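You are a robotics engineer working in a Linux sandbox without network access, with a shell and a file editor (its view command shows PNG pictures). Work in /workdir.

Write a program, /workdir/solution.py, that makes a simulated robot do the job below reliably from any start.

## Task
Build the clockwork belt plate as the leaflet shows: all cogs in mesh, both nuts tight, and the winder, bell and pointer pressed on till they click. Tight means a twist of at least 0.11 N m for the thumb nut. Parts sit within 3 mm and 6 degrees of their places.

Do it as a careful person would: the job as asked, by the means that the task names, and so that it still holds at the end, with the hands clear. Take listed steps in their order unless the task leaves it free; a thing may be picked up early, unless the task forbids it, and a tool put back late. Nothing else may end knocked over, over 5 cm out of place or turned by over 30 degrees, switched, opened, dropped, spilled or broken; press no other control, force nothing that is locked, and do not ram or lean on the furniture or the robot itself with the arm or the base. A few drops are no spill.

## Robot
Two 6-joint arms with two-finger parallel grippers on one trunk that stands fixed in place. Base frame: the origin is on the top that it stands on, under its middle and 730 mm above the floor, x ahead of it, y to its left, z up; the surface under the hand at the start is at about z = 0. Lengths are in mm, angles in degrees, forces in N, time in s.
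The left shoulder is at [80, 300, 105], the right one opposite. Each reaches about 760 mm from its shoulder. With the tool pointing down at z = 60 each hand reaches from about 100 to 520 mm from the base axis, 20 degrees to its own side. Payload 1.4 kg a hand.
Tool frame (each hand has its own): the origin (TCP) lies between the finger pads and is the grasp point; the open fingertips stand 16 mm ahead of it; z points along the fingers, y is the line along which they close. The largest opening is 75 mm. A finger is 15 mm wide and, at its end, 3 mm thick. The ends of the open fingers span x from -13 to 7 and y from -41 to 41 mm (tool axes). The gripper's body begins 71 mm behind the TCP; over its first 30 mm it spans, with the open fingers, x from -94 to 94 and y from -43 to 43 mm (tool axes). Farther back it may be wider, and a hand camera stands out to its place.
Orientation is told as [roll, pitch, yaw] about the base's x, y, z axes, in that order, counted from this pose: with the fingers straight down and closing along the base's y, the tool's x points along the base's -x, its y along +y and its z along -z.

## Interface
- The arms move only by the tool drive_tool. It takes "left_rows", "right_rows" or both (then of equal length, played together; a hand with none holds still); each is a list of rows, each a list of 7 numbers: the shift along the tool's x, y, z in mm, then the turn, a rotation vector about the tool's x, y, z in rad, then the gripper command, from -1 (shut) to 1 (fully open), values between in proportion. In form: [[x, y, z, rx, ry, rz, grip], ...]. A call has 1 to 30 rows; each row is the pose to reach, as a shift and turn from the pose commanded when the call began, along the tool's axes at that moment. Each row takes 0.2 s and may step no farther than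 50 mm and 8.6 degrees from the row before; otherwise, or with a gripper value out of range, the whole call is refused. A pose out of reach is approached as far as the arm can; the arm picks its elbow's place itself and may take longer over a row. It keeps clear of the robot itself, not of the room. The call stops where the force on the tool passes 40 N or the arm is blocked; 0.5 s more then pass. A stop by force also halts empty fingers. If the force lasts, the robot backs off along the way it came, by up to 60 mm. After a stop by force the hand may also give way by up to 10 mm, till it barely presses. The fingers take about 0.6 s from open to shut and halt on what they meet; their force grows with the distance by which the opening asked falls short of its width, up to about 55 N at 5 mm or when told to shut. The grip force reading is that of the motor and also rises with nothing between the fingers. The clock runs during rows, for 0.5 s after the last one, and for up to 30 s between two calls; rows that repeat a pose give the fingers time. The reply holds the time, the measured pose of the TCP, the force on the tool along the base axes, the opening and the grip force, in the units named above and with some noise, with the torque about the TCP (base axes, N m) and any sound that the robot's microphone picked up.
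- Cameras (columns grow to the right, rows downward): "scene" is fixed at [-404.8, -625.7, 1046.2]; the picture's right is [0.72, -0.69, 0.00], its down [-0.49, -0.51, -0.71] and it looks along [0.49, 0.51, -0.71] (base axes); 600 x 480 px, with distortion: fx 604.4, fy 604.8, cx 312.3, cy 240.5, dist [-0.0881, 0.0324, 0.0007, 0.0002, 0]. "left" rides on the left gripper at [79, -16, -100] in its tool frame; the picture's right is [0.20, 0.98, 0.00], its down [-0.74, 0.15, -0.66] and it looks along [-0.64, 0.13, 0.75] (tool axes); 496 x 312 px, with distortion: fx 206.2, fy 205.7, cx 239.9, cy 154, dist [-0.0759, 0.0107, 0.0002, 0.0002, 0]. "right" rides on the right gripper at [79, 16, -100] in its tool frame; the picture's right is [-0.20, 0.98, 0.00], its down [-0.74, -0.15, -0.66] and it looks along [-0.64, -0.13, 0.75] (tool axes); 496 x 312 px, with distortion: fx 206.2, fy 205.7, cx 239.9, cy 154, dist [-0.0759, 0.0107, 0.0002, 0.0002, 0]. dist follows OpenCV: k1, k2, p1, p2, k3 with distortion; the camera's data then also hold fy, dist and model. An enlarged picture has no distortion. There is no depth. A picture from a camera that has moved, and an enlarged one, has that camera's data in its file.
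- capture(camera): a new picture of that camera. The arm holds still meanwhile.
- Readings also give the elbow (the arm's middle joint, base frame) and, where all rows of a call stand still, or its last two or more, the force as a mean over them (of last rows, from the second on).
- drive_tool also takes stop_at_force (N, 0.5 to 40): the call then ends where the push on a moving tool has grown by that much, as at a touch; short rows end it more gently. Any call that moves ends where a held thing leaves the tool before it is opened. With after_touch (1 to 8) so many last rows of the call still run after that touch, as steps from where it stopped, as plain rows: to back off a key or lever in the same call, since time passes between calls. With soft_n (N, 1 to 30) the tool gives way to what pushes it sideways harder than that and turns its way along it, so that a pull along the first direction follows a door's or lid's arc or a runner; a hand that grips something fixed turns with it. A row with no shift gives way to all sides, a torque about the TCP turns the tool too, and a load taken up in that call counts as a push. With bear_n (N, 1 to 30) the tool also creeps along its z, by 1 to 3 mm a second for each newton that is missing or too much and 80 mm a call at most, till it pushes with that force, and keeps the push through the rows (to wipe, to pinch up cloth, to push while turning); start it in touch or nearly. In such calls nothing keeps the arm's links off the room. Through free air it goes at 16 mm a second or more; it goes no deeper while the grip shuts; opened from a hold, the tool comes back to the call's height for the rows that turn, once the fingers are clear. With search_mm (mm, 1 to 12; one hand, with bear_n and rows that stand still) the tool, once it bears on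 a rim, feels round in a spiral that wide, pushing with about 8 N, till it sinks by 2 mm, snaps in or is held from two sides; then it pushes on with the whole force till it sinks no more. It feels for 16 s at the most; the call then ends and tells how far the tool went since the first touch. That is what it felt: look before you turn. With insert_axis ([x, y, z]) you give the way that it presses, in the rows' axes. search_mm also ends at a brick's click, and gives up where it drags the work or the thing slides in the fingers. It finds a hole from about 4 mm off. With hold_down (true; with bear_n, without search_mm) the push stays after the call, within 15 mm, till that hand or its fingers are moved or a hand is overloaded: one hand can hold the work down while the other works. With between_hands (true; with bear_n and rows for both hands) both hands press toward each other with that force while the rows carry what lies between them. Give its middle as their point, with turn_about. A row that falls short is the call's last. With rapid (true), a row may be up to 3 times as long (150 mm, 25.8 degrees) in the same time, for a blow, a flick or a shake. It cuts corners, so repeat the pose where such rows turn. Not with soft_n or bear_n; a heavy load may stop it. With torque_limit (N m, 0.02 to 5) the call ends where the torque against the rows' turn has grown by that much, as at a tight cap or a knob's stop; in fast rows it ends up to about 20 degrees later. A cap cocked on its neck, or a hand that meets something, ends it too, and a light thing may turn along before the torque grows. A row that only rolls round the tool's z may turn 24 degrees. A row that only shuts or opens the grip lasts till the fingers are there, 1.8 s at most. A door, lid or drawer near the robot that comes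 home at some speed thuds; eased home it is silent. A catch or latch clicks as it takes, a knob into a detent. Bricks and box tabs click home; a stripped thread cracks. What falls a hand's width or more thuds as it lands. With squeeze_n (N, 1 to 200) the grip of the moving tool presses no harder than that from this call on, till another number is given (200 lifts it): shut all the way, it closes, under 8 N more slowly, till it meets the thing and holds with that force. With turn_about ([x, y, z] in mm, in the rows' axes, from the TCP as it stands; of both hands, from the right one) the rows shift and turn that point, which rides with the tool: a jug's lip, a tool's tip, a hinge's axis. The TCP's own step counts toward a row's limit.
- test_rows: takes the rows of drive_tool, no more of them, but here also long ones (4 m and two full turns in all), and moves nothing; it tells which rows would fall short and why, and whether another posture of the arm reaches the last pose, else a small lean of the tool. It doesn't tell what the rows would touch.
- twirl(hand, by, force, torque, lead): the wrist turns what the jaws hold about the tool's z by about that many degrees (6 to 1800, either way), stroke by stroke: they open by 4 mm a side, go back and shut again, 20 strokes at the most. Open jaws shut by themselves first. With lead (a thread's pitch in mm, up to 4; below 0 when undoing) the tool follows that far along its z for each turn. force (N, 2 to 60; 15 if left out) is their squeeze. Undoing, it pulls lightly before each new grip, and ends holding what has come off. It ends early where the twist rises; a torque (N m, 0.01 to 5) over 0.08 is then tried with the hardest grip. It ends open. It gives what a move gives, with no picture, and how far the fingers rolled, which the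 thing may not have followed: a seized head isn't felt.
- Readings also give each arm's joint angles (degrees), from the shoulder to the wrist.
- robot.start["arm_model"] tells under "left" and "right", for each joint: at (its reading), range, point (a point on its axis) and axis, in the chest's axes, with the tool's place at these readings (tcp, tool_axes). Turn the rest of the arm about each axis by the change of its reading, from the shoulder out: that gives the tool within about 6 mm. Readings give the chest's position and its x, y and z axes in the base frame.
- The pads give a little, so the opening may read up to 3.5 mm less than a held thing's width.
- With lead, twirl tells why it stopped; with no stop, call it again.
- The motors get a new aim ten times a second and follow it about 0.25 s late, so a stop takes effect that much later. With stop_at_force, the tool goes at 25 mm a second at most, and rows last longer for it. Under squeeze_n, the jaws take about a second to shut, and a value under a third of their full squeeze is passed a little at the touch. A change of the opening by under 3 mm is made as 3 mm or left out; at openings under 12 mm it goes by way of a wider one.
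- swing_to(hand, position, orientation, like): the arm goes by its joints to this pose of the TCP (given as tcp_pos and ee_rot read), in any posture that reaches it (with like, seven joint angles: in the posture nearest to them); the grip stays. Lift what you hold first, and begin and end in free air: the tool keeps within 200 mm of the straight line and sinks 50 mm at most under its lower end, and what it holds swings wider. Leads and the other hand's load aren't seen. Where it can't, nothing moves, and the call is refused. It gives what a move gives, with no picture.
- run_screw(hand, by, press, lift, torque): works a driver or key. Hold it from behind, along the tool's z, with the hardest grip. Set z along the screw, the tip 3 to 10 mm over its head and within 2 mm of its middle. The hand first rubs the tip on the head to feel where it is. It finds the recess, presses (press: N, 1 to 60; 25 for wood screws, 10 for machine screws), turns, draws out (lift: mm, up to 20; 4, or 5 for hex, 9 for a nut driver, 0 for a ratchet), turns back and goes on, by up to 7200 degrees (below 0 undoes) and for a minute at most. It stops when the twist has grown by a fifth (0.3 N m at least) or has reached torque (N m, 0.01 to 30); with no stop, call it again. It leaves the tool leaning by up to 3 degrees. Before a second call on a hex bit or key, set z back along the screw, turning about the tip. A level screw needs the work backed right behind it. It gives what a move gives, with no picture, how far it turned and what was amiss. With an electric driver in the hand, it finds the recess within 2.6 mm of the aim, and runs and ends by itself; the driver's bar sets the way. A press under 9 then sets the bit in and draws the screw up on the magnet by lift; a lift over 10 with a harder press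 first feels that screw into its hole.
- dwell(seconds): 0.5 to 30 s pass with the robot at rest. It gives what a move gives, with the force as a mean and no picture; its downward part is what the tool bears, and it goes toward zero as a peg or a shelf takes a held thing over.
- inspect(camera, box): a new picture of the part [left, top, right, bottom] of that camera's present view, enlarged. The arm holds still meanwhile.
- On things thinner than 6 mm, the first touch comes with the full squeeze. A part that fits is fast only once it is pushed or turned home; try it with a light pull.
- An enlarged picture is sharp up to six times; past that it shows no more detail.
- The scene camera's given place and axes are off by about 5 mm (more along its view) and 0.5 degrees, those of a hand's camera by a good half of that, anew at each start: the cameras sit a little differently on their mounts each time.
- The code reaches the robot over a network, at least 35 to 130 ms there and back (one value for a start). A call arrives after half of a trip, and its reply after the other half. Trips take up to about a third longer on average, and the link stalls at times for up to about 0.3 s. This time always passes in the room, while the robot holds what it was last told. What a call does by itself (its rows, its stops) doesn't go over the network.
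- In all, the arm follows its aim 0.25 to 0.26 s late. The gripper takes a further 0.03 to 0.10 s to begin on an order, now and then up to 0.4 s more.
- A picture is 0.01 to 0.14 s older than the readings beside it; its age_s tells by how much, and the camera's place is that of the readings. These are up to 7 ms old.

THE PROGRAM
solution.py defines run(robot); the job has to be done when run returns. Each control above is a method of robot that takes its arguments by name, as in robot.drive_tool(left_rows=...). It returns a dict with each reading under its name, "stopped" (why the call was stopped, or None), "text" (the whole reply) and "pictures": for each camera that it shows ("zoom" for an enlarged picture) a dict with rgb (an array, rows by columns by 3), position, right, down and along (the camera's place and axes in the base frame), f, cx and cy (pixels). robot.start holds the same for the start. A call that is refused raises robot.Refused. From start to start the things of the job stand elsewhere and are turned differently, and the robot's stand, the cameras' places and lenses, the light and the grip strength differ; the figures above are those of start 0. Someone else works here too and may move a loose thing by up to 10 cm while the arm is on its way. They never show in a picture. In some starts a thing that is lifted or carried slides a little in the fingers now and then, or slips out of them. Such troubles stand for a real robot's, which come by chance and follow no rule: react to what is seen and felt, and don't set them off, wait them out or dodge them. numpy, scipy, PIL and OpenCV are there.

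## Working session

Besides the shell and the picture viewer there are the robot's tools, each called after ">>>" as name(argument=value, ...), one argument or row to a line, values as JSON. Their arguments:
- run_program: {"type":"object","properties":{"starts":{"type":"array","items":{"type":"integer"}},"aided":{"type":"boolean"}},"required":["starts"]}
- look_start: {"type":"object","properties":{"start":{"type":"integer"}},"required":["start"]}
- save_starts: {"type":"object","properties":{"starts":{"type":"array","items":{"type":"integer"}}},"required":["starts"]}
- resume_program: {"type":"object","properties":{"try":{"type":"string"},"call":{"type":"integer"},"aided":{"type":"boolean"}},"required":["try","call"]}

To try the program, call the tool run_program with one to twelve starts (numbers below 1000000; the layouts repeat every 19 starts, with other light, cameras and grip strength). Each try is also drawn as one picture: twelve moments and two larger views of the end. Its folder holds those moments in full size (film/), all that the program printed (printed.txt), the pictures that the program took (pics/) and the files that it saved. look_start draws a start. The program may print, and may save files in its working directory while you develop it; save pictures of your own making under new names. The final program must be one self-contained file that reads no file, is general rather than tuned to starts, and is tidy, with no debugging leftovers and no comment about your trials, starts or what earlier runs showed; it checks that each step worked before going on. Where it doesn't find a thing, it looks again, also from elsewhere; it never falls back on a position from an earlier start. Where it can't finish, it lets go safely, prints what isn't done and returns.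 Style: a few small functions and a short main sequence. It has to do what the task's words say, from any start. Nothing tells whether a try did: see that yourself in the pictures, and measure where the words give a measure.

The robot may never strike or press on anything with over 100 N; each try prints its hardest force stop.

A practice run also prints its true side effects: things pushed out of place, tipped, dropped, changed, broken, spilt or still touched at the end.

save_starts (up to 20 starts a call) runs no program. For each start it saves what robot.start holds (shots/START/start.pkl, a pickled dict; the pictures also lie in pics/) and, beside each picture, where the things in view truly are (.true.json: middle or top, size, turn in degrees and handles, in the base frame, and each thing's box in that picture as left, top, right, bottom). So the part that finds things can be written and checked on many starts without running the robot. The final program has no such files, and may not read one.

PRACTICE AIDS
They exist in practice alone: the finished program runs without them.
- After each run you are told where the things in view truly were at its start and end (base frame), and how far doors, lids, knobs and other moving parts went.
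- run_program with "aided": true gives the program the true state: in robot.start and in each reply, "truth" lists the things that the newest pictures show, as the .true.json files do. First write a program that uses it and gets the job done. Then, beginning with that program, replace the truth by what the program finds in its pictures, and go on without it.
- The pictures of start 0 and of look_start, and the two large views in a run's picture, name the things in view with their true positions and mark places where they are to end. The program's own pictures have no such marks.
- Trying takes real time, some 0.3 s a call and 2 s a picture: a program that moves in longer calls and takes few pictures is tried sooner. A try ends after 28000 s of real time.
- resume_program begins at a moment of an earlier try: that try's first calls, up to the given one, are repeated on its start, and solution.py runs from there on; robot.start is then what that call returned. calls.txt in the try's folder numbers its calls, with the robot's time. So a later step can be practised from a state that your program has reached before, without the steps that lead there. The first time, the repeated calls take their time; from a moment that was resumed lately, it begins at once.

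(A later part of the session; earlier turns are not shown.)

>>> run_program(
  starts=[131,132,133,136,137,138,139,141,143,145,146,153],
)

```text
start 131: the program ran to its end; ended at 1333 s after 822 calls; force stops 0; side effects: none; picture: runs/041_start131/film.png
truly, at the start (base frame, mm): belt plate middle [317.0, 50.0, 36.0], turned -90.0 degrees; large gold cog middle [409.0, -282.0, 18.0], turned -23.0 degrees; copper double cog middle [215.0, -166.0, 22.0], turned 56.0 degrees; middle silver cog middle [250.0, 231.0, 17.0], turned 82.0 degrees; gold double cog middle [345.0, 215.0, 22.0], turned 92.0 degrees; single copper cog middle [456.0, 355.0, 18.0], turned -117.0 degrees; small silver cog middle [375.0, -170.0, 18.0], turned 63.0 degrees; cream collar middle [447.0, -81.0, 14.0], turned 171.0 degrees; bridge bar middle [455.0, 50.0, 22.0], turned -90.0 degrees; black pillar middle [392.0, -54.0, 23.0], turned 95.0 degrees; black pillar middle [508.0, -179.0, 23.0], turned -128.0 degrees; thumb nut middle [217.0, 284.0, 16.0], turned -20.0 degrees; thumb nut middle [315.0, -287.0, 16.0], turned 179.0 degrees; butterfly winder middle [506.0, 82.0, 14.0], turned -99.0 degrees; silver bell middle [236.0, 364.0, 18.0], turned -47.0 degrees; red pointer middle [498.0, 28.0, 16.0], turned 171.0 degrees
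truly, at the end (base frame, mm): belt plate middle [316.0, 47.0, 36.0], turned -91.0 degrees; large gold cog middle [304.0, 100.0, 29.0], turned 32.0 degrees; copper double cog middle [349.0, 95.0, 33.0], turned 51.0 degrees; middle silver cog middle [349.0, 50.0, 38.0], turned 70.0 degrees; gold double cog middle [348.0, 17.0, 33.0], turned 84.0 degrees; single copper cog middle [304.0, 9.0, 29.0], turned -159.0 degrees; small silver cog middle [299.0, -31.0, 29.0], turned 114.0 degrees; bridge bar middle [348.0, 57.0, 49.0], turned -91.0 degrees; black pillar middle [349.0, 132.0, 33.0], turned 62.0 degrees; thumb nut middle [350.0, 132.0, 58.0], turned -119.0 degrees; thumb nut middle [348.0, -20.0, 58.0], turned -69.0 degrees; butterfly winder middle [304.0, 100.0, 55.0], turned 89.0 degrees; silver bell middle [304.0, 9.0, 47.0], turned -107.0 degrees; red pointer middle [299.0, -38.0, 45.0], turned -88.0 degrees
fitted 000000000000000

start 132: the program ran to its end; ended at 1270 s after 816 calls; force stops 0; side effects: none; picture: runs/041_start132/film.png
truly, at the start (base frame, mm): belt plate middle [317.0, 100.0, 36.0], turned -90.0 degrees; large gold cog middle [311.0, -251.0, 18.0], turned -59.0 degrees; copper double cog middle [230.0, -102.0, 22.0], turned -180.0 degrees; middle silver cog middle [227.0, 276.0, 17.0], turned -7.0 degrees; gold double cog middle [345.0, 265.0, 22.0], turned 92.0 degrees; single copper cog middle [458.0, 247.0, 18.0], turned 95.0 degrees; small silver cog middle [412.0, -206.0, 18.0], turned 175.0 degrees; cream collar middle [503.0, -39.0, 14.0], turned -53.0 degrees; bridge bar middle [455.0, 100.0, 22.0], turned -90.0 degrees; black pillar middle [504.0, 367.0, 23.0], turned 64.0 degrees; black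 pillar middle [493.0, 298.0, 23.0], turned -128.0 degrees; thumb nut middle [228.0, 332.0, 16.0], turned -27.0 degrees; thumb nut middle [458.0, -155.0, 16.0], turned 47.0 degrees; butterfly winder middle [388.0, -84.0, 14.0], turned -150.0 degrees; silver bell middle [446.0, 325.0, 18.0], turned 117.0 degrees; red pointer middle [227.0, -161.0, 16.0], turned -135.0 degrees
truly, at the end (base frame, mm): belt plate middle [314.0, 99.0, 36.0], turned -91.0 degrees; large gold cog middle [303.0, 153.0, 29.0], turned 104.0 degrees; copper double cog middle [348.0, 147.0, 33.0], turned -153.0 degrees; middle silver cog middle [347.0, 102.0, 38.0], turned -37.0 degrees; gold double cog middle [346.0, 69.0, 33.0], turned 73.0 degrees; single copper cog middle [301.0, 62.0, 29.0], turned 46.0 degrees; small silver cog middle [296.0, 22.0, 29.0], turned -143.0 degrees; bridge bar middle [348.0, 108.0, 49.0], turned -92.0 degrees; black pillar middle [350.0, 184.0, 33.0], turned 1.0 degrees; black pillar middle [346.0, 32.0, 33.0], turned 172.0 degrees; thumb nut middle [350.0, 184.0, 58.0], turned -112.0 degrees; thumb nut middle [346.0, 32.0, 58.0], turned 143.0 degrees; butterfly winder middle [304.0, 153.0, 55.0], turned 89.0 degrees; silver bell middle [302.0, 62.0, 47.0], turned 86.0 degrees; red pointer middle [296.0, 15.0, 45.0], turned -91.0 degrees
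fitted 000000000000000

start 133: the program ran to its end; ended at 1443 s after 880 calls; force stops 0; side effects: none; picture: runs/041_start133/film.png
truly, at the start (base frame, mm): belt plate middle [317.0, 50.0, 36.0], turned -90.0 degrees; large gold cog middle [346.0, -292.0, 18.0], turned 28.0 degrees; copper double cog middle [344.0, -144.0, 22.0], turned -35.0 degrees; middle silver cog middle [112.0, 117.0, 8.0], turned 74.0 degrees; gold double cog middle [345.0, 215.0, 22.0], turned 92.0 degrees; single copper cog middle [453.0, 315.0, 18.0], turned -167.0 degrees; small silver cog middle [462.0, -240.0, 18.0], turned -97.0 degrees; cream collar middle [498.0, 238.0, 14.0], turned -21.0 degrees; bridge bar middle [455.0, 50.0, 22.0], turned -90.0 degrees; black pillar middle [275.0, 367.0, 23.0], turned -168.0 degrees; black pillar middle [486.0, 40.0, 23.0], turned -126.0 degrees; thumb nut middle [498.0, 175.0, 16.0], turned 14.0 degrees; thumb nut middle [103.0, -144.0, 7.0], turned -120.0 degrees; butterfly winder middle [227.0, -215.0, 14.0], turned -142.0 degrees; silver bell middle [252.0, 321.0, 18.0], turned 29.0 degrees; red pointer middle [485.0, -161.0, 16.0], turned 117.0 degrees
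truly, at the end (base frame, mm): belt plate middle [317.0, 50.0, 36.0], turned -87.0 degrees; large gold cog middle [302.0, 104.0, 29.0], turned 80.0 degrees; copper double cog middle [348.0, 101.0, 33.0], turned -5.0 degrees; middle silver cog middle [350.0, 55.0, 38.0], turned 79.0 degrees; gold double cog middle [351.0, 23.0, 33.0], turned 78.0 degrees; single copper cog middle [307.0, 13.0, 29.0], turned 141.0 degrees; small silver cog middle [304.0, -28.0, 29.0], turned -47.0 degrees; cream collar middle [350.0, 55.0, 25.0], turned -26.0 degrees; bridge bar middle [349.0, 62.0, 49.0], turned -87.0 degrees; black pillar middle [346.0, 138.0, 33.0], turned 149.0 degrees; black pillar middle [353.0, -14.0, 33.0], turned -133.0 degrees; thumb nut middle [346.0, 138.0, 58.0], turned 8.0 degrees; thumb nut middle [353.0, -14.0, 58.0], turned -64.0 degrees; butterfly winder middle [303.0, 104.0, 55.0], turned 93.0 degrees; silver bell middle [307.0, 12.0, 47.0], turned 0.0 degrees; red pointer middle [305.0, -35.0, 45.0], turned -87.0 degrees
fitted 000000001010100

start 136: the program ran to its end; ended at 1237 s after 813 calls; force stops 1, the hardest at 40 N; side effects: none; picture: runs/041_start136/film.png
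truly, at the start (base frame, mm): belt plate middle [317.0, 150.0, 36.0], turned -90.0 degrees; large gold cog middle [200.0, -119.0, 17.0], turned 176.0 degrees; copper double cog middle [357.0, -29.0, 22.0], turned 136.0 degrees; middle silver cog middle [265.0, 320.0, 17.0], turned 22.0 degrees; gold double cog middle [190.0, 366.0, 18.0], turned 106.0 degrees; single copper cog middle [278.0, 434.0, 18.0], turned -166.0 degrees; small silver cog middle [491.0, -35.0, 18.0], turned -146.0 degrees; cream collar middle [380.0, 424.0, 14.0], turned 41.0 degrees; bridge bar middle [455.0, 150.0, 22.0], turned -90.0 degrees; black pillar middle [423.0, 366.0, 23.0], turned 117.0 degrees; black pillar middle [375.0, -161.0, 23.0], turned 59.0 degrees; thumb nut middle [491.0, 391.0, 16.0], turned 35.0 degrees; thumb nut middle [511.0, 276.0, 16.0], turned -126.0 degrees; butterfly winder middle [487.0, -132.0, 14.0], turned -115.0 degrees; silver bell middle [434.0, 412.0, 18.0], turned 74.0 degrees; red pointer middle [236.0, -190.0, 16.0], turned -91.0 degrees
truly, at the end (base frame, mm): belt plate middle [314.0, 150.0, 36.0], turned -91.0 degrees; large gold cog middle [303.0, 204.0, 29.0], turned -167.0 degrees; copper double cog middle [348.0, 198.0, 33.0], turned 150.0 degrees; middle silver cog middle [347.0, 153.0, 38.0], turned 14.0 degrees; gold double cog middle [346.0, 120.0, 33.0], turned -116.0 degrees; single copper cog middle [302.0, 113.0, 29.0], turned 127.0 degrees; small silver cog middle [296.0, 72.0, 29.0], turned -125.0 degrees; cream collar middle [347.0, 153.0, 25.0], turned 0.0 degrees; bridge bar middle [348.0, 159.0, 49.0], turned -91.0 degrees; black pillar middle [349.0, 235.0, 33.0], turned 103.0 degrees; black pillar middle [346.0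, 83.0, 33.0], turned 103.0 degrees; thumb nut middle [349.0, 235.0, 58.0], turned -90.0 degrees; thumb nut middle [346.0, 83.0, 58.0], turned 30.0 degrees; butterfly winder middle [303.0, 204.0, 55.0], turned 89.0 degrees; silver bell middle [302.0, 112.0, 47.0], turned 28.0 degrees; red pointer middle [297.0, 65.0, 45.0], turned -91.0 degrees
fitted 100200000000000

start 137: the program ran to its end; ended at 1422 s after 874 calls; force stops 0; side effects: none; picture: runs/041_start137/film.png
truly, at the start (base frame, mm): belt plate middle [317.0, 50.0, 36.0], turned -90.0 degrees; large gold cog middle [345.0, -125.0, 18.0], turned 36.0 degrees; middle silver cog middle [265.0, 220.0, 17.0], turned 22.0 degrees; gold double cog middle [345.0, 215.0, 22.0], turned 92.0 degrees; single copper cog middle [342.0, 307.0, 18.0], turned -10.0 degrees; small silver cog middle [176.0, -158.0, 9.0], turned -165.0 degrees; cream collar middle [300.0, 387.0, 14.0], turned -118.0 degrees; bridge bar middle [455.0, 50.0, 22.0], turned -90.0 degrees; black pillar middle [387.0, 372.0, 23.0], turned -63.0 degrees; black pillar middle [484.0, -210.0, 23.0], turned -76.0 degrees; thumb nut middle [494.0, 168.0, 16.0], turned 72.0 degrees; thumb nut middle [513.0, -71.0, 16.0], turned 89.0 degrees; butterfly winder middle [466.0, -70.0, 14.0], turned -15.0 degrees; silver bell middle [502.0, 315.0, 18.0], turned -104.0 degrees; red pointer middle [447.0, -275.0, 16.0], turned 31.0 degrees; green project board middle [370.0, 50.0, 10.0], turned -90.0 degrees
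truly, at the end (base frame, mm): belt plate middle [318.0, 54.0, 36.0], turned -86.0 degrees; large gold cog middle [301.0, 107.0, 29.0], turned 49.0 degrees; copper double cog middle [347.0, 105.0, 33.0], turned 97.0 degrees; middle silver cog middle [350.0, 60.0, 38.0], turned -21.0 degrees; gold double cog middle [353.0, 27.0, 33.0], turned 63.0 degrees; single copper cog middle [308.0, 16.0, 29.0], turned -59.0 degrees; small silver cog middle [307.0, -25.0, 29.0], turned -132.0 degrees; cream collar middle [350.0, 60.0, 25.0], turned -157.0 degrees; bridge bar middle [349.0, 66.0, 49.0], turned -86.0 degrees; black pillar middle [345.0, 142.0, 33.0], turned -105.0 degrees; black pillar middle [355.0, -10.0, 33.0], turned -42.0 degrees; thumb nut middle [345.0, 142.0, 58.0], turned 28.0 degrees; thumb nut middle [355.0, -10.0, 58.0], turned 55.0 degrees; butterfly winder middle [302.0, 107.0, 55.0], turned 94.0 degrees; silver bell middle [308.0, 16.0, 47.0], turned -163.0 degrees; red pointer middle [307.0, -32.0, 45.0], turned -86.0 degrees
fitted 102000000000000

start 138: the program ran to its end; ended at 1253 s after 804 calls; force stops 0; side effects: none; picture: runs/041_start138/film.png
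truly, at the start (base frame, mm): belt plate middle [317.0, 150.0, 36.0], turned -90.0 degrees; large gold cog middle [402.0, -177.0, 18.0], turned -47.0 degrees; copper double cog middle [216.0, 0.0, 22.0], turned 169.0 degrees; middle silver cog middle [199.0, 322.0, 15.0], turned -180.0 degrees; gold double cog middle [345.0, 315.0, 22.0], turned 92.0 degrees; single copper cog middle [257.0, 449.0, 18.0], turned -72.0 degrees; small silver cog middle [296.0, 3.0, 18.0], turned 141.0 degrees; cream collar middle [494.0, 209.0, 14.0], turned 48.0 degrees; bridge bar middle [455.0, 150.0, 22.0], turned -90.0 degrees; black pillar middle [422.0, -55.0, 23.0], turned -75.0 degrees; black pillar middle [521.0, -82.0, 23.0], turned 61.0 degrees; thumb nut middle [490.0, 399.0, 16.0], turned 40.0 degrees; thumb nut middle [428.0, -88.0, 16.0], turned -176.0 degrees; butterfly winder middle [252.0, -163.0, 14.0], turned 147.0 degrees; silver bell middle [370.0, 469.0, 18.0], turned -148.0 degrees; red pointer middle [369.0, -103.0, 16.0], turned -133.0 degrees
truly, at the end (base frame, mm): belt plate middle [308.0, 149.0, 36.0], turned -91.0 degrees; large gold cog middle [297.0, 203.0, 29.0], turned -16.0 degrees; copper double cog middle [342.0, 198.0, 33.0], turned -148.0 degrees; middle silver cog middle [341.0, 152.0, 38.0], turned 24.0 degrees; gold double cog middle [340.0, 119.0, 33.0], turned 46.0 degrees; single copper cog middle [296.0, 112.0, 29.0], turned -110.0 degrees; small silver cog middle [291.0, 72.0, 29.0], turned 152.0 degrees; cream collar middle [341.0, 152.0, 25.0], turned 23.0 degrees; bridge bar middle [341.0, 159.0, 49.0], turned -91.0 degrees; black pillar middle [343.0, 235.0, 33.0], turned -105.0 degrees; black pillar middle [340.0, 83.0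, 33.0], turned 73.0 degrees; thumb nut middle [343.0, 235.0, 58.0], turned -61.0 degrees; thumb nut middle [340.0, 83.0, 58.0], turned 164.0 degrees; butterfly winder middle [297.0, 203.0, 55.0], turned 88.0 degrees; silver bell middle [296.0, 112.0, 47.0], turned 152.0 degrees; red pointer middle [291.0, 65.0, 45.0], turned -90.0 degrees
fitted 000000000000000

start 139: the program ran to its end; ended at 1214 s after 810 calls; force stops 0; side effects: none; picture: runs/041_start139/film.png
truly, at the start (base frame, mm): belt plate middle [317.0, -50.0, 36.0], turned -90.0 degrees; large gold cog middle [340.0, -396.0, 18.0], turned 168.0 degrees; copper double cog middle [309.0, -205.0, 22.0], turned -108.0 degrees; middle silver cog middle [106.0, 74.0, 8.0], turned -34.0 degrees; gold double cog middle [345.0, 115.0, 22.0], turned 92.0 degrees; single copper cog middle [276.0, 287.0, 18.0], turned -3.0 degrees; small silver cog middle [253.0, -361.0, 18.0], turned -132.0 degrees; cream collar middle [449.0, 95.0, 14.0], turned -11.0 degrees; bridge bar middle [455.0, -50.0, 22.0], turned -90.0 degrees; black pillar middle [429.0, 172.0, 23.0], turned -15.0 degrees; black pillar middle [374.0, -187.0, 23.0], turned -122.0 degrees; thumb nut middle [233.0, 217.0, 16.0], turned 48.0 degrees; thumb nut middle [447.0, -298.0, 16.0], turned -170.0 degrees; butterfly winder middle [457.0, -209.0, 14.0], turned -156.0 degrees; silver bell middle [509.0, -42.0, 18.0], turned 8.0 degrees; red pointer middle [454.0, -250.0, 16.0], turned 127.0 degrees
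truly, at the end (base frame, mm): belt plate middle [316.0, -55.0, 36.0], turned -91.0 degrees; large gold cog middle [304.0, -1.0, 29.0], turned -134.0 degrees; copper double cog middle [349.0, -6.0, 33.0], turned -90.0 degrees; middle silver cog middle [348.0, -51.0, 38.0], turned 43.0 degrees; gold double cog middle [348.0, -85.0, 33.0], turned 55.0 degrees; single copper cog middle [303.0, -92.0, 29.0], turned -63.0 degrees; small silver cog middle [298.0, -132.0, 29.0], turned -77.0 degrees; cream collar middle [349.0, -51.0, 25.0], turned 74.0 degrees; bridge bar middle [348.0, -46.0, 49.0], turned -91.0 degrees; black pillar middle [350.0, 31.0, 33.0], turned -45.0 degrees; black pillar middle [347.0, -121.0, 33.0], turned -106.0 degrees; thumb nut middle [350.0, 31.0, 58.0], turned -2.0 degrees; thumb nut middle [348.0, -121.0, 58.0], turned -174.0 degrees; butterfly winder middle [304.0, -1.0, 55.0], turned 88.0 degrees; silver bell middle [303.0, -92.0, 47.0], turned 23.0 degrees; red pointer middle [298.0, -139.0, 45.0], turned -91.0 degrees
fitted 100000000000000

start 141: the program ran to its end; ended at 1408 s after 914 calls; force stops 0; side effects: none; picture: runs/041_start141/film.png
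truly, at the start (base frame, mm): belt plate middle [317.0, 50.0, 36.0], turned -90.0 degrees; large gold cog middle [352.0, -169.0, 18.0], turned -63.0 degrees; copper double cog middle [241.0, -105.0, 22.0], turned 16.0 degrees; middle silver cog middle [265.0, 220.0, 17.0], turned 22.0 degrees; gold double cog middle [194.0, 260.0, 19.0], turned 86.0 degrees; single copper cog middle [404.0, 361.0, 18.0], turned 111.0 degrees; small silver cog middle [425.0, -253.0, 18.0], turned -61.0 degrees; cream collar middle [411.0, -66.0, 14.0], turned -177.0 degrees; bridge bar middle [455.0, 50.0, 22.0], turned -90.0 degrees; black pillar middle [261.0, 379.0, 23.0], turned 94.0 degrees; black pillar middle [106.0, -113.0, 14.0], turned -141.0 degrees; thumb nut middle [321.0, 281.0, 16.0], turned 164.0 degrees; thumb nut middle [494.0, -142.0, 16.0], turned -18.0 degrees; butterfly winder middle [262.0, -210.0, 14.0], turned 117.0 degrees; silver bell middle [477.0, 342.0, 18.0], turned 47.0 degrees; red pointer middle [301.0, -274.0, 16.0], turned 52.0 degrees
truly, at the end (base frame, mm): belt plate middle [315.0, 44.0, 36.0], turned -90.0 degrees; large gold cog middle [303.0, 98.0, 29.0], turned -30.0 degrees; copper double cog middle [348.0, 93.0, 33.0], turned 57.0 degrees; middle silver cog middle [348.0, 47.0, 38.0], turned -4.0 degrees; gold double cog middle [347.0, 14.0, 33.0], turned -83.0 degrees; single copper cog middle [302.0, 7.0, 29.0], turned 48.0 degrees; small silver cog middle [298.0, -33.0, 29.0], turned -21.0 degrees; bridge bar middle [348.0, 53.0, 49.0], turned -90.0 degrees; black pillar middle [349.0, 130.0, 33.0], turned 50.0 degrees; thumb nut middle [349.0, 130.0, 58.0], turned 25.0 degrees; thumb nut middle [347.0, -22.0, 58.0], turned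 -50.0 degrees; butterfly winder middle [303.0, 98.0, 55.0], turned 89.0 degrees; silver bell middle [303.0, 7.0, 47.0], turned 0.0 degrees; red pointer middle [298.0, -40.0, 45.0], turned -92.0 degrees
fitted 000000001020000

start 143: the program ran to its end; ended at 1283 s after 824 calls; force stops 0; side effects: none; picture: runs/041_start143/film.png
truly, at the start (base frame, mm): belt plate middle [317.0, 150.0, 36.0], turned -90.0 degrees; large gold cog middle [414.0, -159.0, 18.0], turned -6.0 degrees; middle silver cog middle [146.0, 215.0, 8.0], turned -106.0 degrees; gold double cog middle [345.0, 315.0, 22.0], turned 92.0 degrees; single copper cog middle [361.0, 449.0, 18.0], turned -79.0 degrees; small silver cog middle [378.0, -76.0, 18.0], turned -41.0 degrees; cream collar middle [497.0, 157.0, 14.0], turned 102.0 degrees; bridge bar middle [455.0, 150.0, 22.0], turned -90.0 degrees; black pillar middle [422.0, 461.0, 23.0], turned -80.0 degrees; black pillar middle [323.0, -37.0, 23.0], turned 103.0 degrees; thumb nut middle [510.0, 100.0, 16.0], turned -8.0 degrees; butterfly winder middle [501.0, 196.0, 14.0], turned 158.0 degrees; silver bell middle [498.0, 348.0, 18.0], turned -71.0 degrees; red pointer middle [433.0, 274.0, 16.0], turned -116.0 degrees; green project board middle [370.0, 150.0, 10.0], turned -90.0 degrees; clockwork leaflet middle [640.0, 150.0, 133.0], turned -90.0 degrees
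truly, at the end (base frame, mm): belt plate middle [314.0, 149.0, 36.0], turned -91.0 degrees; large gold cog middle [302.0, 203.0, 29.0], turned 33.0 degrees; copper double cog middle [347.0, 198.0, 33.0], turned 168.0 degrees; middle silver cog middle [347.0, 153.0, 38.0], turned 171.0 degrees; gold double cog middle [347.0, 120.0, 33.0], turned 67.0 degrees; single copper cog middle [302.0, 112.0, 29.0], turned -144.0 degrees; small silver cog middle [297.0, 72.0, 29.0], turned -91.0 degrees; cream collar middle [347.0, 153.0, 25.0], turned 155.0 degrees; bridge bar middle [347.0, 159.0, 49.0], turned -91.0 degrees; black pillar middle [348.0, 235.0, 33.0], turned -127.0 degrees; black pillar middle [346.0, 83.0, 33.0], turned 118.0 degrees; thumb nut middle [348.0, 235.0, 58.0], turned 75.0 degrees; thumb nut middle [346.0, 83.0, 58.0], turned 29.0 degrees; butterfly winder middle [302.0, 203.0, 55.0], turned 89.0 degrees; silver bell middle [302.0, 112.0, 47.0], turned -114.0 degrees; red pointer middle [297.0, 65.0, 45.0], turned -91.0 degrees
fitted 000000010000210

start 145: the program ran to its end; ended at 1328 s after 813 calls; force stops 0; side effects: none; picture: runs/041_start145/film.png
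truly, at the start (base frame, mm): belt plate middle [317.0, 50.0, 36.0], turned -90.0 degrees; large gold cog middle [345.0, -125.0, 18.0], turned 36.0 degrees; copper double cog middle [324.0, -300.0, 22.0], turned -42.0 degrees; middle silver cog middle [282.0, 255.0, 17.0], turned 89.0 degrees; gold double cog middle [189.0, 238.0, 18.0], turned -12.0 degrees; single copper cog middle [381.0, 382.0, 18.0], turned 106.0 degrees; small silver cog middle [432.0, -205.0, 18.0], turned -89.0 degrees; cream collar middle [493.0, 136.0, 14.0], turned -127.0 degrees; bridge bar middle [455.0, 50.0, 22.0], turned -90.0 degrees; black pillar middle [474.0, 341.0, 23.0], turned -70.0 degrees; black pillar middle [499.0, 84.0, 23.0], turned -134.0 degrees; thumb nut middle [491.0, 177.0, 16.0], turned 12.0 degrees; thumb nut middle [192.0, -148.0, 7.0], turned 169.0 degrees; butterfly winder middle [424.0, -69.0, 14.0], turned 165.0 degrees; silver bell middle [196.0, 315.0, 15.0], turned 63.0 degrees; red pointer middle [475.0, -96.0, 16.0], turned 38.0 degrees
truly, at the end (base frame, mm): belt plate middle [316.0, 47.0, 36.0], turned -90.0 degrees; large gold cog middle [304.0, 101.0, 29.0], turned 45.0 degrees; copper double cog middle [349.0, 96.0, 33.0], turned 2.0 degrees; middle silver cog middle [348.0, 51.0, 38.0], turned 64.0 degrees; gold double cog middle [348.0, 18.0, 33.0], turned -157.0 degrees; single copper cog middle [303.0, 10.0, 29.0], turned 53.0 degrees; small silver cog middle [299.0, -30.0, 29.0], turned -29.0 degrees; cream collar middle [348.0, 51.0, 25.0], turned -123.0 degrees; bridge bar middle [349.0, 57.0, 49.0], turned -90.0 degrees; black pillar middle [349.0, 133.0, 33.0], turned -158.0 degrees; black pillar middle [348.0, -19.0, 33.0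], turned -145.0 degrees; thumb nut middle [349.0, 133.0, 58.0], turned -54.0 degrees; thumb nut middle [348.0, -19.0, 58.0], turned -152.0 degrees; butterfly winder middle [304.0, 101.0, 55.0], turned 90.0 degrees; silver bell middle [304.0, 10.0, 47.0], turned -132.0 degrees; red pointer middle [299.0, -37.0, 45.0], turned -90.0 degrees
fitted 001100000000000

start 146: the program ran to its end; ended at 1160 s after 746 calls; force stops 0; side effects: none; picture: runs/041_start146/film.png
truly, at the start (base frame, mm): belt plate middle [317.0, -150.0, 36.0], turned -90.0 degrees; large gold cog middle [399.0, -364.0, 19.0], turned -133.0 degrees; copper double cog middle [193.0, -413.0, 18.0], turned 11.0 degrees; middle silver cog middle [272.0, 40.0, 17.0], turned -5.0 degrees; gold double cog middle [122.0, -42.0, 13.0], turned -54.0 degrees; single copper cog middle [343.0, 141.0, 18.0], turned -94.0 degrees; small silver cog middle [405.0, -237.0, 18.0], turned -94.0 degrees; cream collar middle [526.0, 85.0, 14.0], turned 76.0 degrees; bridge bar middle [455.0, -150.0, 22.0], turned -90.0 degrees; black pillar middle [463.0, -264.0, 23.0], turned -114.0 degrees; black pillar middle [320.0, -424.0, 23.0], turned 18.0 degrees; thumb nut middle [386.0, 50.0, 16.0], turned 18.0 degrees; thumb nut middle [500.0, -101.0, 16.0], turned -152.0 degrees; butterfly winder middle [504.0, -314.0, 14.0], turned -118.0 degrees; silver bell middle [215.0, 109.0, 18.0], turned -54.0 degrees; red pointer middle [479.0, -437.0, 16.0], turned 155.0 degrees
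truly, at the end (base frame, mm): belt plate middle [311.0, -154.0, 36.0], turned -94.0 degrees; large gold cog middle [302.0, -99.0, 29.0], turned -82.0 degrees; copper double cog middle [347.0, -107.0, 33.0], turned 92.0 degrees; middle silver cog middle [344.0, -152.0, 38.0], turned -34.0 degrees; gold double cog middle [342.0, -185.0, 33.0], turned -82.0 degrees; single copper cog middle [297.0, -190.0, 29.0], turned -121.0 degrees; small silver cog middle [290.0, -230.0, 29.0], turned -79.0 degrees; cream collar middle [344.0, -152.0, 25.0], turned 38.0 degrees; bridge bar middle [344.0, -146.0, 49.0], turned -94.0 degrees; black pillar middle [350.0, -70.0, 33.0], turned -88.0 degrees; black pillar middle [340.0, -222.0, 33.0], turned 59.0 degrees; thumb nut middle [350.0, -70.0, 58.0], turned 20.0 degrees; thumb nut middle [340.0, -222.0, 58.0], turned 46.0 degrees; butterfly winder middle [302.0, -99.0, 55.0], turned 87.0 degrees; silver bell middle [297.0, -190.0, 47.0], turned -104.0 degrees; red pointer middle [290.0, -237.0, 45.0], turned -94.0 degrees
fitted 000000000000000

start 153: the program ran to its end; ended at 1550 s after 933 calls; force stops 1, the hardest at 40 N; side effects: none; picture: runs/041_start153/film.png
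truly, at the start (base frame, mm): belt plate middle [317.0, 50.0, 36.0], turned -90.0 degrees; large gold cog middle [368.0, -271.0, 18.0], turned 162.0 degrees; copper double cog middle [401.0, -140.0, 22.0], turned 106.0 degrees; middle silver cog middle [206.0, 233.0, 17.0], turned 135.0 degrees; gold double cog middle [282.0, 268.0, 22.0], turned -75.0 degrees; single copper cog middle [373.0, 346.0, 18.0], turned -130.0 degrees; small silver cog middle [184.0, -156.0, 9.0], turned -37.0 degrees; cream collar middle [253.0, 364.0, 14.0], turned -15.0 degrees; bridge bar middle [455.0, 50.0, 22.0], turned -90.0 degrees; black pillar middle [467.0, 318.0, 23.0], turned 142.0 degrees; black pillar middle [493.0, -198.0, 23.0], turned -63.0 degrees; thumb nut middle [507.0, 250.0, 16.0], turned 25.0 degrees; thumb nut middle [285.0, -269.0, 16.0], turned 91.0 degrees; butterfly winder middle [481.0, -152.0, 14.0], turned 108.0 degrees; silver bell middle [504.0, 146.0, 18.0], turned -32.0 degrees; red pointer middle [411.0, -40.0, 16.0], turned 134.0 degrees
truly, at the end (base frame, mm): belt plate middle [321.0, 56.0, 36.0], turned -86.0 degrees; large gold cog middle [305.0, 109.0, 29.0], turned -144.0 degrees; copper double cog middle [350.0, 107.0, 33.0], turned 145.0 degrees; middle silver cog middle [353.0, 62.0, 38.0], turned 29.0 degrees; gold double cog middle [355.0, 29.0, 33.0], turned -127.0 degrees; single copper cog middle [311.0, 18.0, 29.0], turned -179.0 degrees; small silver cog middle [310.0, -22.0, 29.0], turned -22.0 degrees; bridge bar middle [353.0, 68.0, 49.0], turned -86.0 degrees; black pillar middle [348.0, 144.0, 33.0], turned 113.0 degrees; black pillar middle [358.0, -8.0, 33.0], turned -35.0 degrees; thumb nut middle [348.0, 144.0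, 58.0], turned 23.0 degrees; thumb nut middle [358.0, -7.0, 58.0], turned -15.0 degrees; butterfly winder middle [305.0, 109.0, 55.0], turned 94.0 degrees; silver bell middle [311.0, 18.0, 47.0], turned -58.0 degrees; red pointer middle [310.0, -29.0, 45.0], turned -85.0 degrees
fitted 100100000001000
```

```bash
cd /workdir; for d in runs/041_*; do echo "## $d"; grep -E "Setback|^    ! .*(left the tool|force|thud|reach|crack)|^== step" $d/log.txt | grep -B1 -E "Setback|! " | grep -v '^--' | cut -c1-190; echo -n "   nuts: "; grep -B1 -E "stroke .* True" $d/log.txt | grep -E "stroke.*True" | awk '{printf "%.0f/%s ", $4, $5}'; echo " snaps: $(grep -c 'heard: snap' $d/log.txt)"; done
```

```text
## runs/041_start131
   nuts: 2085/0.46 2095/0.28 2122/0.49  snaps: 3
## runs/041_start132
   nuts: 2045/0.47 2121/0.48  snaps: 3
## runs/041_start133
== step 8 black pillar: call 323, 1397 s, sim 512
Setback: the black pillar sticks at the top of its pin.
== step 10 thumb nut: call 409, 1738 s, sim 626
Setback: the fingers missed the part.
== step 12 butterfly winder: call 710, 3255 s, sim 1114
    ! 722 drive_tool stopped in row 3 (right hand): the held thing left the tool; the commanded pose is now the measured one []
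Setback: the right arm stopped: stopped in row 3 (right hand): the held thing left the tool; the commanded pose is now the measured one.
   nuts: 2063/0.47 2414/0.44  snaps: 3
## runs/041_start136
== step 0 cream collar: call 65, 363 s, sim 109
Setback: the cream collar is not where it was.
== step 3 gold double cog: call 172, 737 s, sim 264
Setback: the fingers missed the part.
    ! 189 drive_tool stopped in row 2 (left hand): the force on the tool passed its limit at 40 N (the readings are from after the stop); the commanded pose is now the measured one []
Setback: the left arm stopped: stopped in row 2 (left hand): the force on the tool passed its limit at 40 N (the readings are from after the stop); the commanded pose is now the measured one
   nuts: 2044/0.33 2150/0.47  snaps: 3
## runs/041_start137
== step 0 cream collar: call 61, 420 s, sim 110
Setback: the cream collar is not where it was.
== step 2 copper double cog: call 139, 676 s, sim 217
Setback: there is no way to take the copper double cog.
Setback: there is no way to take the copper double cog.
   nuts: 2076/0.42 2464/0.49  snaps: 3
## runs/041_start138
   nuts: 2053/0.51 2122/0.46  snaps: 3
## runs/041_start139
== step 0 cream collar: call 58, 368 s, sim 112
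Setback: the cream collar is not where it was.
   nuts: 2116/0.49 2118/0.5  snaps: 3
## runs/041_start141
== step 8 black pillar: call 306, 1283 s, sim 477
Setback: the black pillar is not where it was.
== step 10 thumb nut: call 463, 1786 s, sim 671
    ! 472 drive_tool stopped in row 11 (left hand): the held thing left the tool; the commanded pose is now the measured one []
Setback: the left arm stopped: stopped in row 11 (left hand): the held thing left the tool; the commanded pose is now the measured one.
    ! 613 drive_tool None ["left hand out of reach, approached as far as the arm can: row 1 (row 1: the arm can't take that pose from this posture; short by 0.0 mm and 4.0 degrees)"]
Setback: the left arm stopped: out of reach.
   nuts: 2084/0.47 2096/0.59  snaps: 3
## runs/041_start143
== step 7 black pillar: call 271, 1259 s, sim 409
Setback: the black pillar has not gone home.
== step 12 butterfly winder: call 634, 2983 s, sim 945
    ! 643 drive_tool stopped in row 12 (left hand): the held thing left the tool; the commanded pose is now the measured one []
Setback: the left arm stopped: stopped in row 12 (left hand): the held thing left the tool; the commanded pose is now the measured one.
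Setback: there is no way to take the butterfly winder.
== step 13 silver bell: call 726, 3398 s, sim 1147
Setback: the fingers missed the part.
   nuts: 2061/0.44 2116/0.41  snaps: 3
## runs/041_start145
== step 2 copper double cog: call 124, 659 s, sim 214
Setback: the copper double cog is not where it was.
== step 3 gold double cog: call 172, 866 s, sim 299
Setback: the fingers missed the part.
   nuts: 2071/0.43 2234/0.52  snaps: 3
## runs/041_start146
   nuts: 2077/0.49 2044/0.5  snaps: 3
## runs/041_start153
== step 0 cream collar: call 69, 419 s, sim 120
Setback: the cream collar is not where it was.
== step 3 gold double cog: call 185, 867 s, sim 305
    ! 196 drive_tool stopped in row 1 (left hand): the force on the tool passed its limit at 40 N (the readings are from after the stop); the commanded pose is now the measured one []
Setback: the left arm stopped: stopped in row 1 (left hand): the force on the tool passed its limit at 40 N (the readings are from after the stop); the commanded pose is now the measured one
== step 11 thumb nut: call 600, 2724 s, sim 963
    ! 765 drive_tool None ["left hand out of reach, approached as far as the arm can: row 1 (row 1: the arm can't take that pose from this posture; short by 0.0 mm and 3.0 degrees)"]
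Setback: the left arm stopped: out of reach.
   nuts: 2056/0.42 2404/0.46  snaps: 3
```

View /workdir/runs/041_start153/film.png

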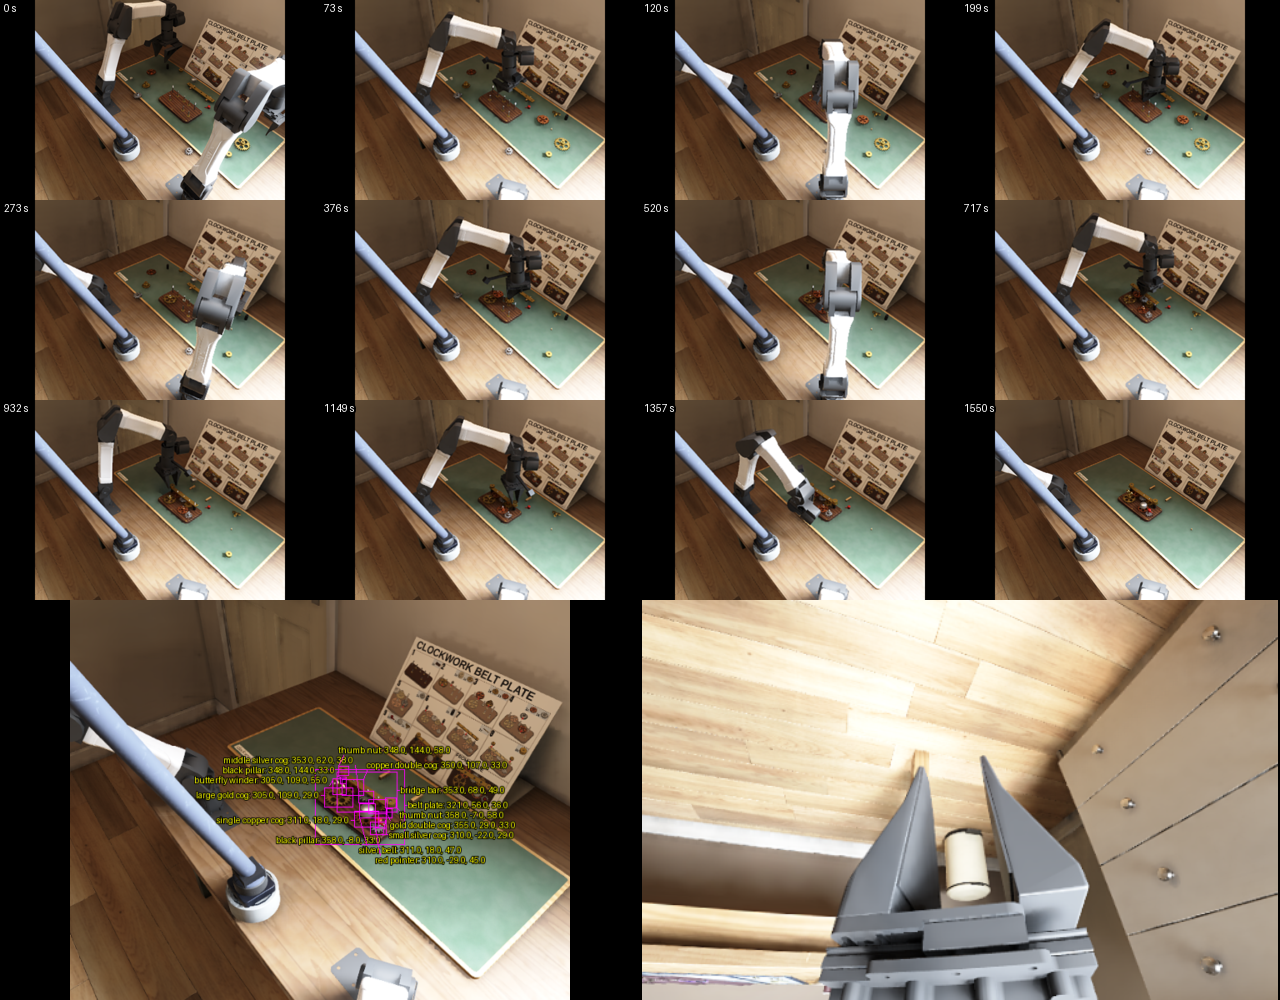

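```bash
cd /workdir; for s in 136 153 145; do echo "## $s"; awk '/== step 3 /{f=1} /== step 4 /{f=0} f' runs/041_start$s/log.txt | cut -c1-170 | head -24; done; sed -n 183,191p runs/041_start136/calls.txt; sed -n 191,198p runs/041_start153/calls.txt
```

```text
## 136
== step 3 gold double cog: call 172, 737 s, sim 264
gold double cog [192.67 367.8    5.5 ] left 8.801053889182503
    v041_loose_gold_double_cog 0.86 (array([190.63, 366.86,   3.79]), 13.9)
    v042_loose_middle_silver_cog 0.68 (array([190.58, 366.8 ,   4.18]), 14.1)
  loose [190.67 367.03   3.75] -1.5642036000859738
   gap [[-1.68 -3.27  0.06]] [ 0.16  0.13  0.21  0.47 -0.18  0.16] [-46.16  -9.21 137.27  60.45  78.17  14.83]
   gap [[ 0.05  0.22 -0.53]] [ 0.11  0.31 -0.09 -0.04  0.19  0.24] [-46.16  -9.21 137.27  60.45  78.17  14.83]
Setback: the fingers missed the part.
gold double cog [190.67 367.03   5.31] left 10.19384360332445
    v043_loose_gold_double_cog 0.87 (array([190.92, 364.54,   3.86]), 13.9)
    v044_loose_middle_silver_cog 0.70 (array([190.86, 364.51,   4.11]), 13.8)
  loose [190.88 364.66   3.97] -1.3737594278883227
   gap [[-1.6  -1.04 -1.1 ]] [-0.39  0.4   0.23  0.06 -0.17 -0.4 ] [-51.7  -10.62 139.63  59.91  75.11  22.86]
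   gap [[-0.09 -0.73 -1.13]] [ 0.23  0.14  0.18 -0.21  0.16  0.44] [-51.7  -10.62 139.63  59.91  75.11  22.86]
    ! 189 drive_tool stopped in row 2 (left hand): the force on the tool passed its limit at 40 N (the readings are from after the stop); the commanded pose is now the me
Setback: the left arm stopped: stopped in row 2 (left hand): the force on the tool passed its limit at 40 N (the readings are from after the stop); the commanded pose is 
gold double cog [190.88 364.66   5.34] left 14.120567574046348
    v045_loose_gold_double_cog 0.87 (array([189.69, 364.41,   3.7 ]), 13.5)
    v046_loose_middle_silver_cog 0.71 (array([189.62, 364.36,   4.01]), 13.6)
  loose [189.78 364.66   3.39] -1.7756262175818267
   gap [[-0.81 -0.63 -0.07]] [-0.15  0.44 -0.11  0.28 -0.1  -0.18] [-47.37  -9.74 138.13  60.37  77.53  17.66]
    v047_held_gold_double_cog 0.80 [  1.24   2.65  -0.73   1.12  -0.88 164.79]
   gap [[-1.9  -0.5  -2.31]] [ 0.08  0.1   0.22 -0.02 -0.44  0.1 ] [ 45.72  12.19 102.22  64.75 107.98 -95.99]
    v048_held_gold_double_cog 0.89 [ 0.19  0.07 -0.01 -0.43 -0.86  0.03]
## 153
== step 3 gold double cog: call 185, 867 s, sim 305
gold double cog [297.71 273.74   9.15] left 5.980633666209682
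    v043_loose_gold_double_cog 0.78 (array([295.77, 275.55,   7.6 ]), 1.1)
    v044_loose_middle_silver_cog 0.31 (array([297.88, 275.45,  14.72]), 3.0)
  loose [296.14 275.67   6.9 ] -2.1018174858575094
   gap [[-2.76  0.58 -1.89]] [ 0.02  0.65 -0.04  0.47  0.06 -0.02] [  8.49  -6.82 129.29  48.89  89.22  -5.43]
   gap [[-1.38  0.91 -1.73]] [-0.17  0.62 -0.08  0.23  0.04  0.1 ] [  8.49  -6.82 129.29  48.89  89.22  -5.43]
   gap [[-0.86  0.42 -1.64]] [-0.06  0.65 -0.12  0.16  0.02  0.01] [  8.49  -6.82 129.29  48.89  89.22  -5.43]
    ! 196 drive_tool stopped in row 1 (left hand): the force on the tool passed its limit at 40 N (the readings are from after the stop); the commanded pose is now the me
Setback: the left arm stopped: stopped in row 1 (left hand): the force on the tool passed its limit at 40 N (the readings are from after the stop); the commanded pose is 
gold double cog [296.14 275.67   9.  ] left 6.408808622130214
    v045_loose_gold_double_cog 0.80 (array([298.57, 276.59,   7.24]), 1.2)
    v046_loose_middle_silver_cog 0.31 (array([300.04, 277.12,  15.15]), 2.4)
  loose [298.93 276.83   6.7 ] -2.304432322167914
   gap [[-1.59 -0.17 -1.  ]] [-0.06  0.75 -0.35  0.56 -0.2  -0.06] [  5.82  -6.36 128.92  49.28  92.91  21.34]
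   gap [[-2.18 -0.5  -1.41]] [ 0.19  0.63 -0.16  0.49  0.07  0.29] [  5.82  -6.36 128.92  49.28  92.91  21.34]
   gap [[-1.25  0.82 -1.11]] [-0.28  0.7  -0.29  0.45 -0.19 -0.28] [  5.82  -6.36 128.92  49.28  92.91  21.34]
   gap [[-1.14 -0.02 -1.42]] [ 0.03  0.72 -0.24  0.33 -0.03 -0.08] [  5.82  -6.36 128.92  49.28  92.91  21.34]
    v047_held_gold_double_cog 0.67 [ 0.82 -0.07 -0.25  1.43  0.18 -0.11]
   gap [[-1.85  1.    0.75]] [ 0.05 -0.11  0.02  0.44 -0.01  0.2 ] [43.46 30.74 71.61 69.03 90.87  2.98]
    v048_held_gold_double_cog 0.79 [ 0.57 -0.26 -0.57  0.5  -0.24  0.21]
    v049_plate 0.70 [332.64  54.64   1.34  -0.08  -0.01  -0.45] 925
   gap [[-0.54 -1.05  0.9 ]] [ 0.05 -0.08 -0.08  0.02 -0.23  0.03] [44.26 30.43 72.51 68.22 90.85  3.93]
   gap [[-0.16  0.71  0.8 ]] [-0.02 -0.18  0.1   0.06  0.06 -0.04] [44.26 30.43 72.51 68.22 90.85  3.93]
## 145
== step 3 gold double cog: call 172, 866 s, sim 299
gold double cog [197.3  237.84   4.25] left 12.669428119780996
    v047_loose_gold_double_cog 0.79 (array([195.27, 238.31,   3.04]), 13.3)
    v048_loose_middle_silver_cog 0.65 (array([195.29, 238.34,   3.15]), 14.0)
  loose [195.55 238.48   2.35] -2.6846731704427396
   gap [[-1.11 -0.07  0.17]] [-0.16  0.26 -0.09  0.29 -0.2   0.15] [ 17.47 -16.02 139.23  58.42  88.5   23.94]
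Setback: the fingers missed the part.
gold double cog [195.55 238.48   5.03] left 10.118116795147447
    v049_loose_gold_double_cog 0.72 (array([194.81, 237.24,   3.55]), 13.2)
    v050_loose_middle_silver_cog 0.63 (array([194.76, 237.29,   3.95]), 14.1)
  loose [194.8  237.33   3.83] -1.2938640102872494
   gap [[-1.09  0.12 -1.26]] [-0.07  0.55  0.08 -0.02 -0.06  0.23] [ 18.18 -16.45 139.11  58.84  88.92  25.67]
   gap [[-0.96  0.28 -0.77]] [ 0.06  0.48 -0.02  0.1   0.08  0.16] [ 18.18 -16.45 139.11  58.84  88.92  25.67]
    v051_held_gold_double_cog 0.75 [ 1.69  0.38 -2.05 -0.23 -0.07  1.21]
   gap [[-1.3  -2.18 -1.39]] [ 0.17 -0.19  0.42 -0.64 -0.41 -0.05] [ 56.13  27.69  81.19  71.49 106.43 -83.03]
    v052_held_gold_double_cog 0.90 [-0.36 -0.33 -1.77  0.37 -0.75  0.21]
    v053_plate 0.72 [324.71  48.81   1.65  -0.03  -0.12  -0.49] 780
   gap [[ 0.05 -1.57  1.46]] [ 0.02 -0.02 -0.38  0.11 -0.21  0.13] [ 56.71  28.19  80.47  71.46 105.96 -82.92]
   gap [[ 0.08 -0.3  -1.14]] [-0.05 -0.    0.21 -0.29 -0.15 -0.18] [ 56.71  28.19  80.47  71.46 105.96 -82.92]
  depth 13.724898912297906 14.123172381159147 [-0.97 -0.39]
    v054_held_gold_double_cog 0.88 [-0.13 -0.12 -0.84  0.24 -0.26 -0.15]
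    v055_plate 0.75 [324.24  48.74   2.14  -0.09  -0.14  -0.4 ] 701
  entry 13.614217915986725 15.113535199084694 0.5077805818485785 0.8173562646724334
  seat 0 0.2906654641954205 [0.5, 0.0, 0.9]
183 286.2 s drive_tool
184 286.5 s inspect
185 287.2 s inspect
186 288.1 s swing_to
187 290.5 s drive_tool
188 292.9 s drive_tool
189 294.1 s drive_tool
190 295.0 s swing_to
191 296.2 s drive_tool
191 324.9 s inspect
192 325.9 s swing_to
193 328.5 s drive_tool
194 330.9 s drive_tool
195 333.4 s drive_tool
196 334.2 s drive_tool
197 335.0 s swing_to
198 336.5 s drive_tool
```

```bash
cd /workdir; grep -B7 -A3 "can't take that pose" runs/041_start141/log.txt runs/041_start153/log.txt | cut -d: -f2- | cut -c25-190; for s in 133:10 143:13; do awk "/== step ${s#*:} /{f=1} f" runs/041_start${s%:*}/log.txt | grep -m1 -B9 "fingers missed" | cut -c1-170; done
```

```text
t-  stroke 108.15770377221067 -100.2366339833035 1979.703735306528 0.02 False
t-    v134_plate 0.73 [320.42  52.69  -1.22   0.17   0.14  -0.2 ] 305
t-   gap [[-1.11 -0.77 -2.93]] [ 0.12  0.3   0.32 -0.27 -0.15  0.14] [ 22.01  10.65 104.49  65.5   89.3  107.98]
amount asked; the commanded pose is now the measured one []
t-  twist 0.37 [ 0.64 -0.04 -0.07  0.21  0.17 -2.81] 6.4237045896575085
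t-  twist 0.47 [ 0.74 -0.1   0.    0.17  0.22 -3.5 ] 3.581286991914952
t-  stroke 108.13964413205987 3.581286991914952 2084.262092446673 0.47 True
e ["left hand out of reach, approached as far as the arm can: row 1 (row 1: the arm can't take that pose from this posture; short by 0.0 mm and 4.0 degrees)"]
ut of reach.
t-    v135_plate 0.72 [321.24  52.82  -2.3   -0.12  -0.09   0.88] 951
t-    v136_pin_thumb_nut 0.72 [-1.8   1.17  3.66 -0.85  0.26 -0.53]

t-    v149_plate 0.58 [335.61  61.59   0.08  -0.01   0.24   2.91] 566
t-   gap [[-2.04  0.15 -3.02]] [ 0.18  0.47 -0.09  0.35  0.03  0.05] [ 40.7   31.06  75.92  72.33  90.07 110.72]
t-   gap [[-1.   -0.28 -2.23]] [ 0.14  0.07  0.39 -0.26  0.02  0.31] [ 40.7   31.06  75.92  72.33  90.07 110.72]
amount asked; the commanded pose is now the measured one []
t-  twist 0.38 [ 0.35  0.97 -1.08  1.75 -0.06 -3.29] 15.074436293281224
t-  twist 0.46 [ 0.43  0.62 -0.45  1.32  0.09 -3.51] 11.664951308598578
t-  stroke 110.98443121842891 11.664951308598578 2403.6879031436815 0.46 True
e ["left hand out of reach, approached as far as the arm can: row 1 (row 1: the arm can't take that pose from this posture; short by 0.0 mm and 3.0 degrees)"]
ut of reach.
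t-    v150_plate 0.68 [336.01  61.34   0.31  -0.3    0.16   3.1 ] 663
t-    v151_pin_thumb_nut 0.78 [-0.2   0.03  0.48  0.74  0.11  1.09]
== step 10 thumb nut: call 409, 1738 s, sim 626
thumb nut [503.5  171.8    8.47] left 1.6997195102095517
    v104_loose_thumb_nut 0.87 (array([504.44, 169.26,   7.08]), 0.8)
  loose [504.45 169.35   6.91] -2.0891533293693874
   gap [[-1.1  -0.23 10.47]] [ 0.05 -1.31 -0.12  0.8  -0.03 -0.02] [12.82 49.17 55.84 70.68 89.67 40.8 ]
   gap [[ 0.94  0.09 12.21]] [-0.06 -1.32 -0.54  0.81 -0.06 -0.05] [12.82 49.17 55.84 70.68 89.67 40.8 ]
   gap [[ 2.13 -0.02 12.07]] [ 0.03 -1.38 -0.49  0.51  0.21  0.02] [12.82 49.17 55.84 70.68 89.67 40.8 ]
   gap [[ 0.74 -0.85 10.97]] [-0.02 -1.56  0.16  0.15 -0.3  -0.2 ] [12.82 49.17 55.84 70.68 89.67 40.8 ]
Setback: the fingers missed the part.
== step 13 silver bell: call 726, 3398 s, sim 1147
silver bell [493.05 342.46   9.38] left 0.625369052529168
    v159_loose_silver_bell 0.78 (array([490.47, 339.1 ,   6.78]), 0.8)
  loose [491.2  339.26   6.57] -2.4342551546728677
   gap [[ 0.04  0.55 12.77]] [-0.21 -1.41 -0.53  1.02 -0.35 -0.09] [-7.44 50.17 55.53 72.53 88.75  6.74]
   gap [[-0.86  0.02 10.77]] [-0.21 -1.74  0.52  0.29 -0.45  0.01] [-7.44 50.17 55.53 72.53 88.75  6.74]
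   gap [[ 1.83 -0.51 12.59]] [ 0.07 -2.01  0.42 -0.12 -0.05  0.08] [-7.44 50.17 55.53 72.53 88.75  6.74]
   gap [[ 3.44  0.45 13.71]] [ 0.06 -2.01  0.1  -0.17  0.2   0.17] [-7.44 50.17 55.53 72.53 88.75  6.74]
Setback: the fingers missed the part.
```

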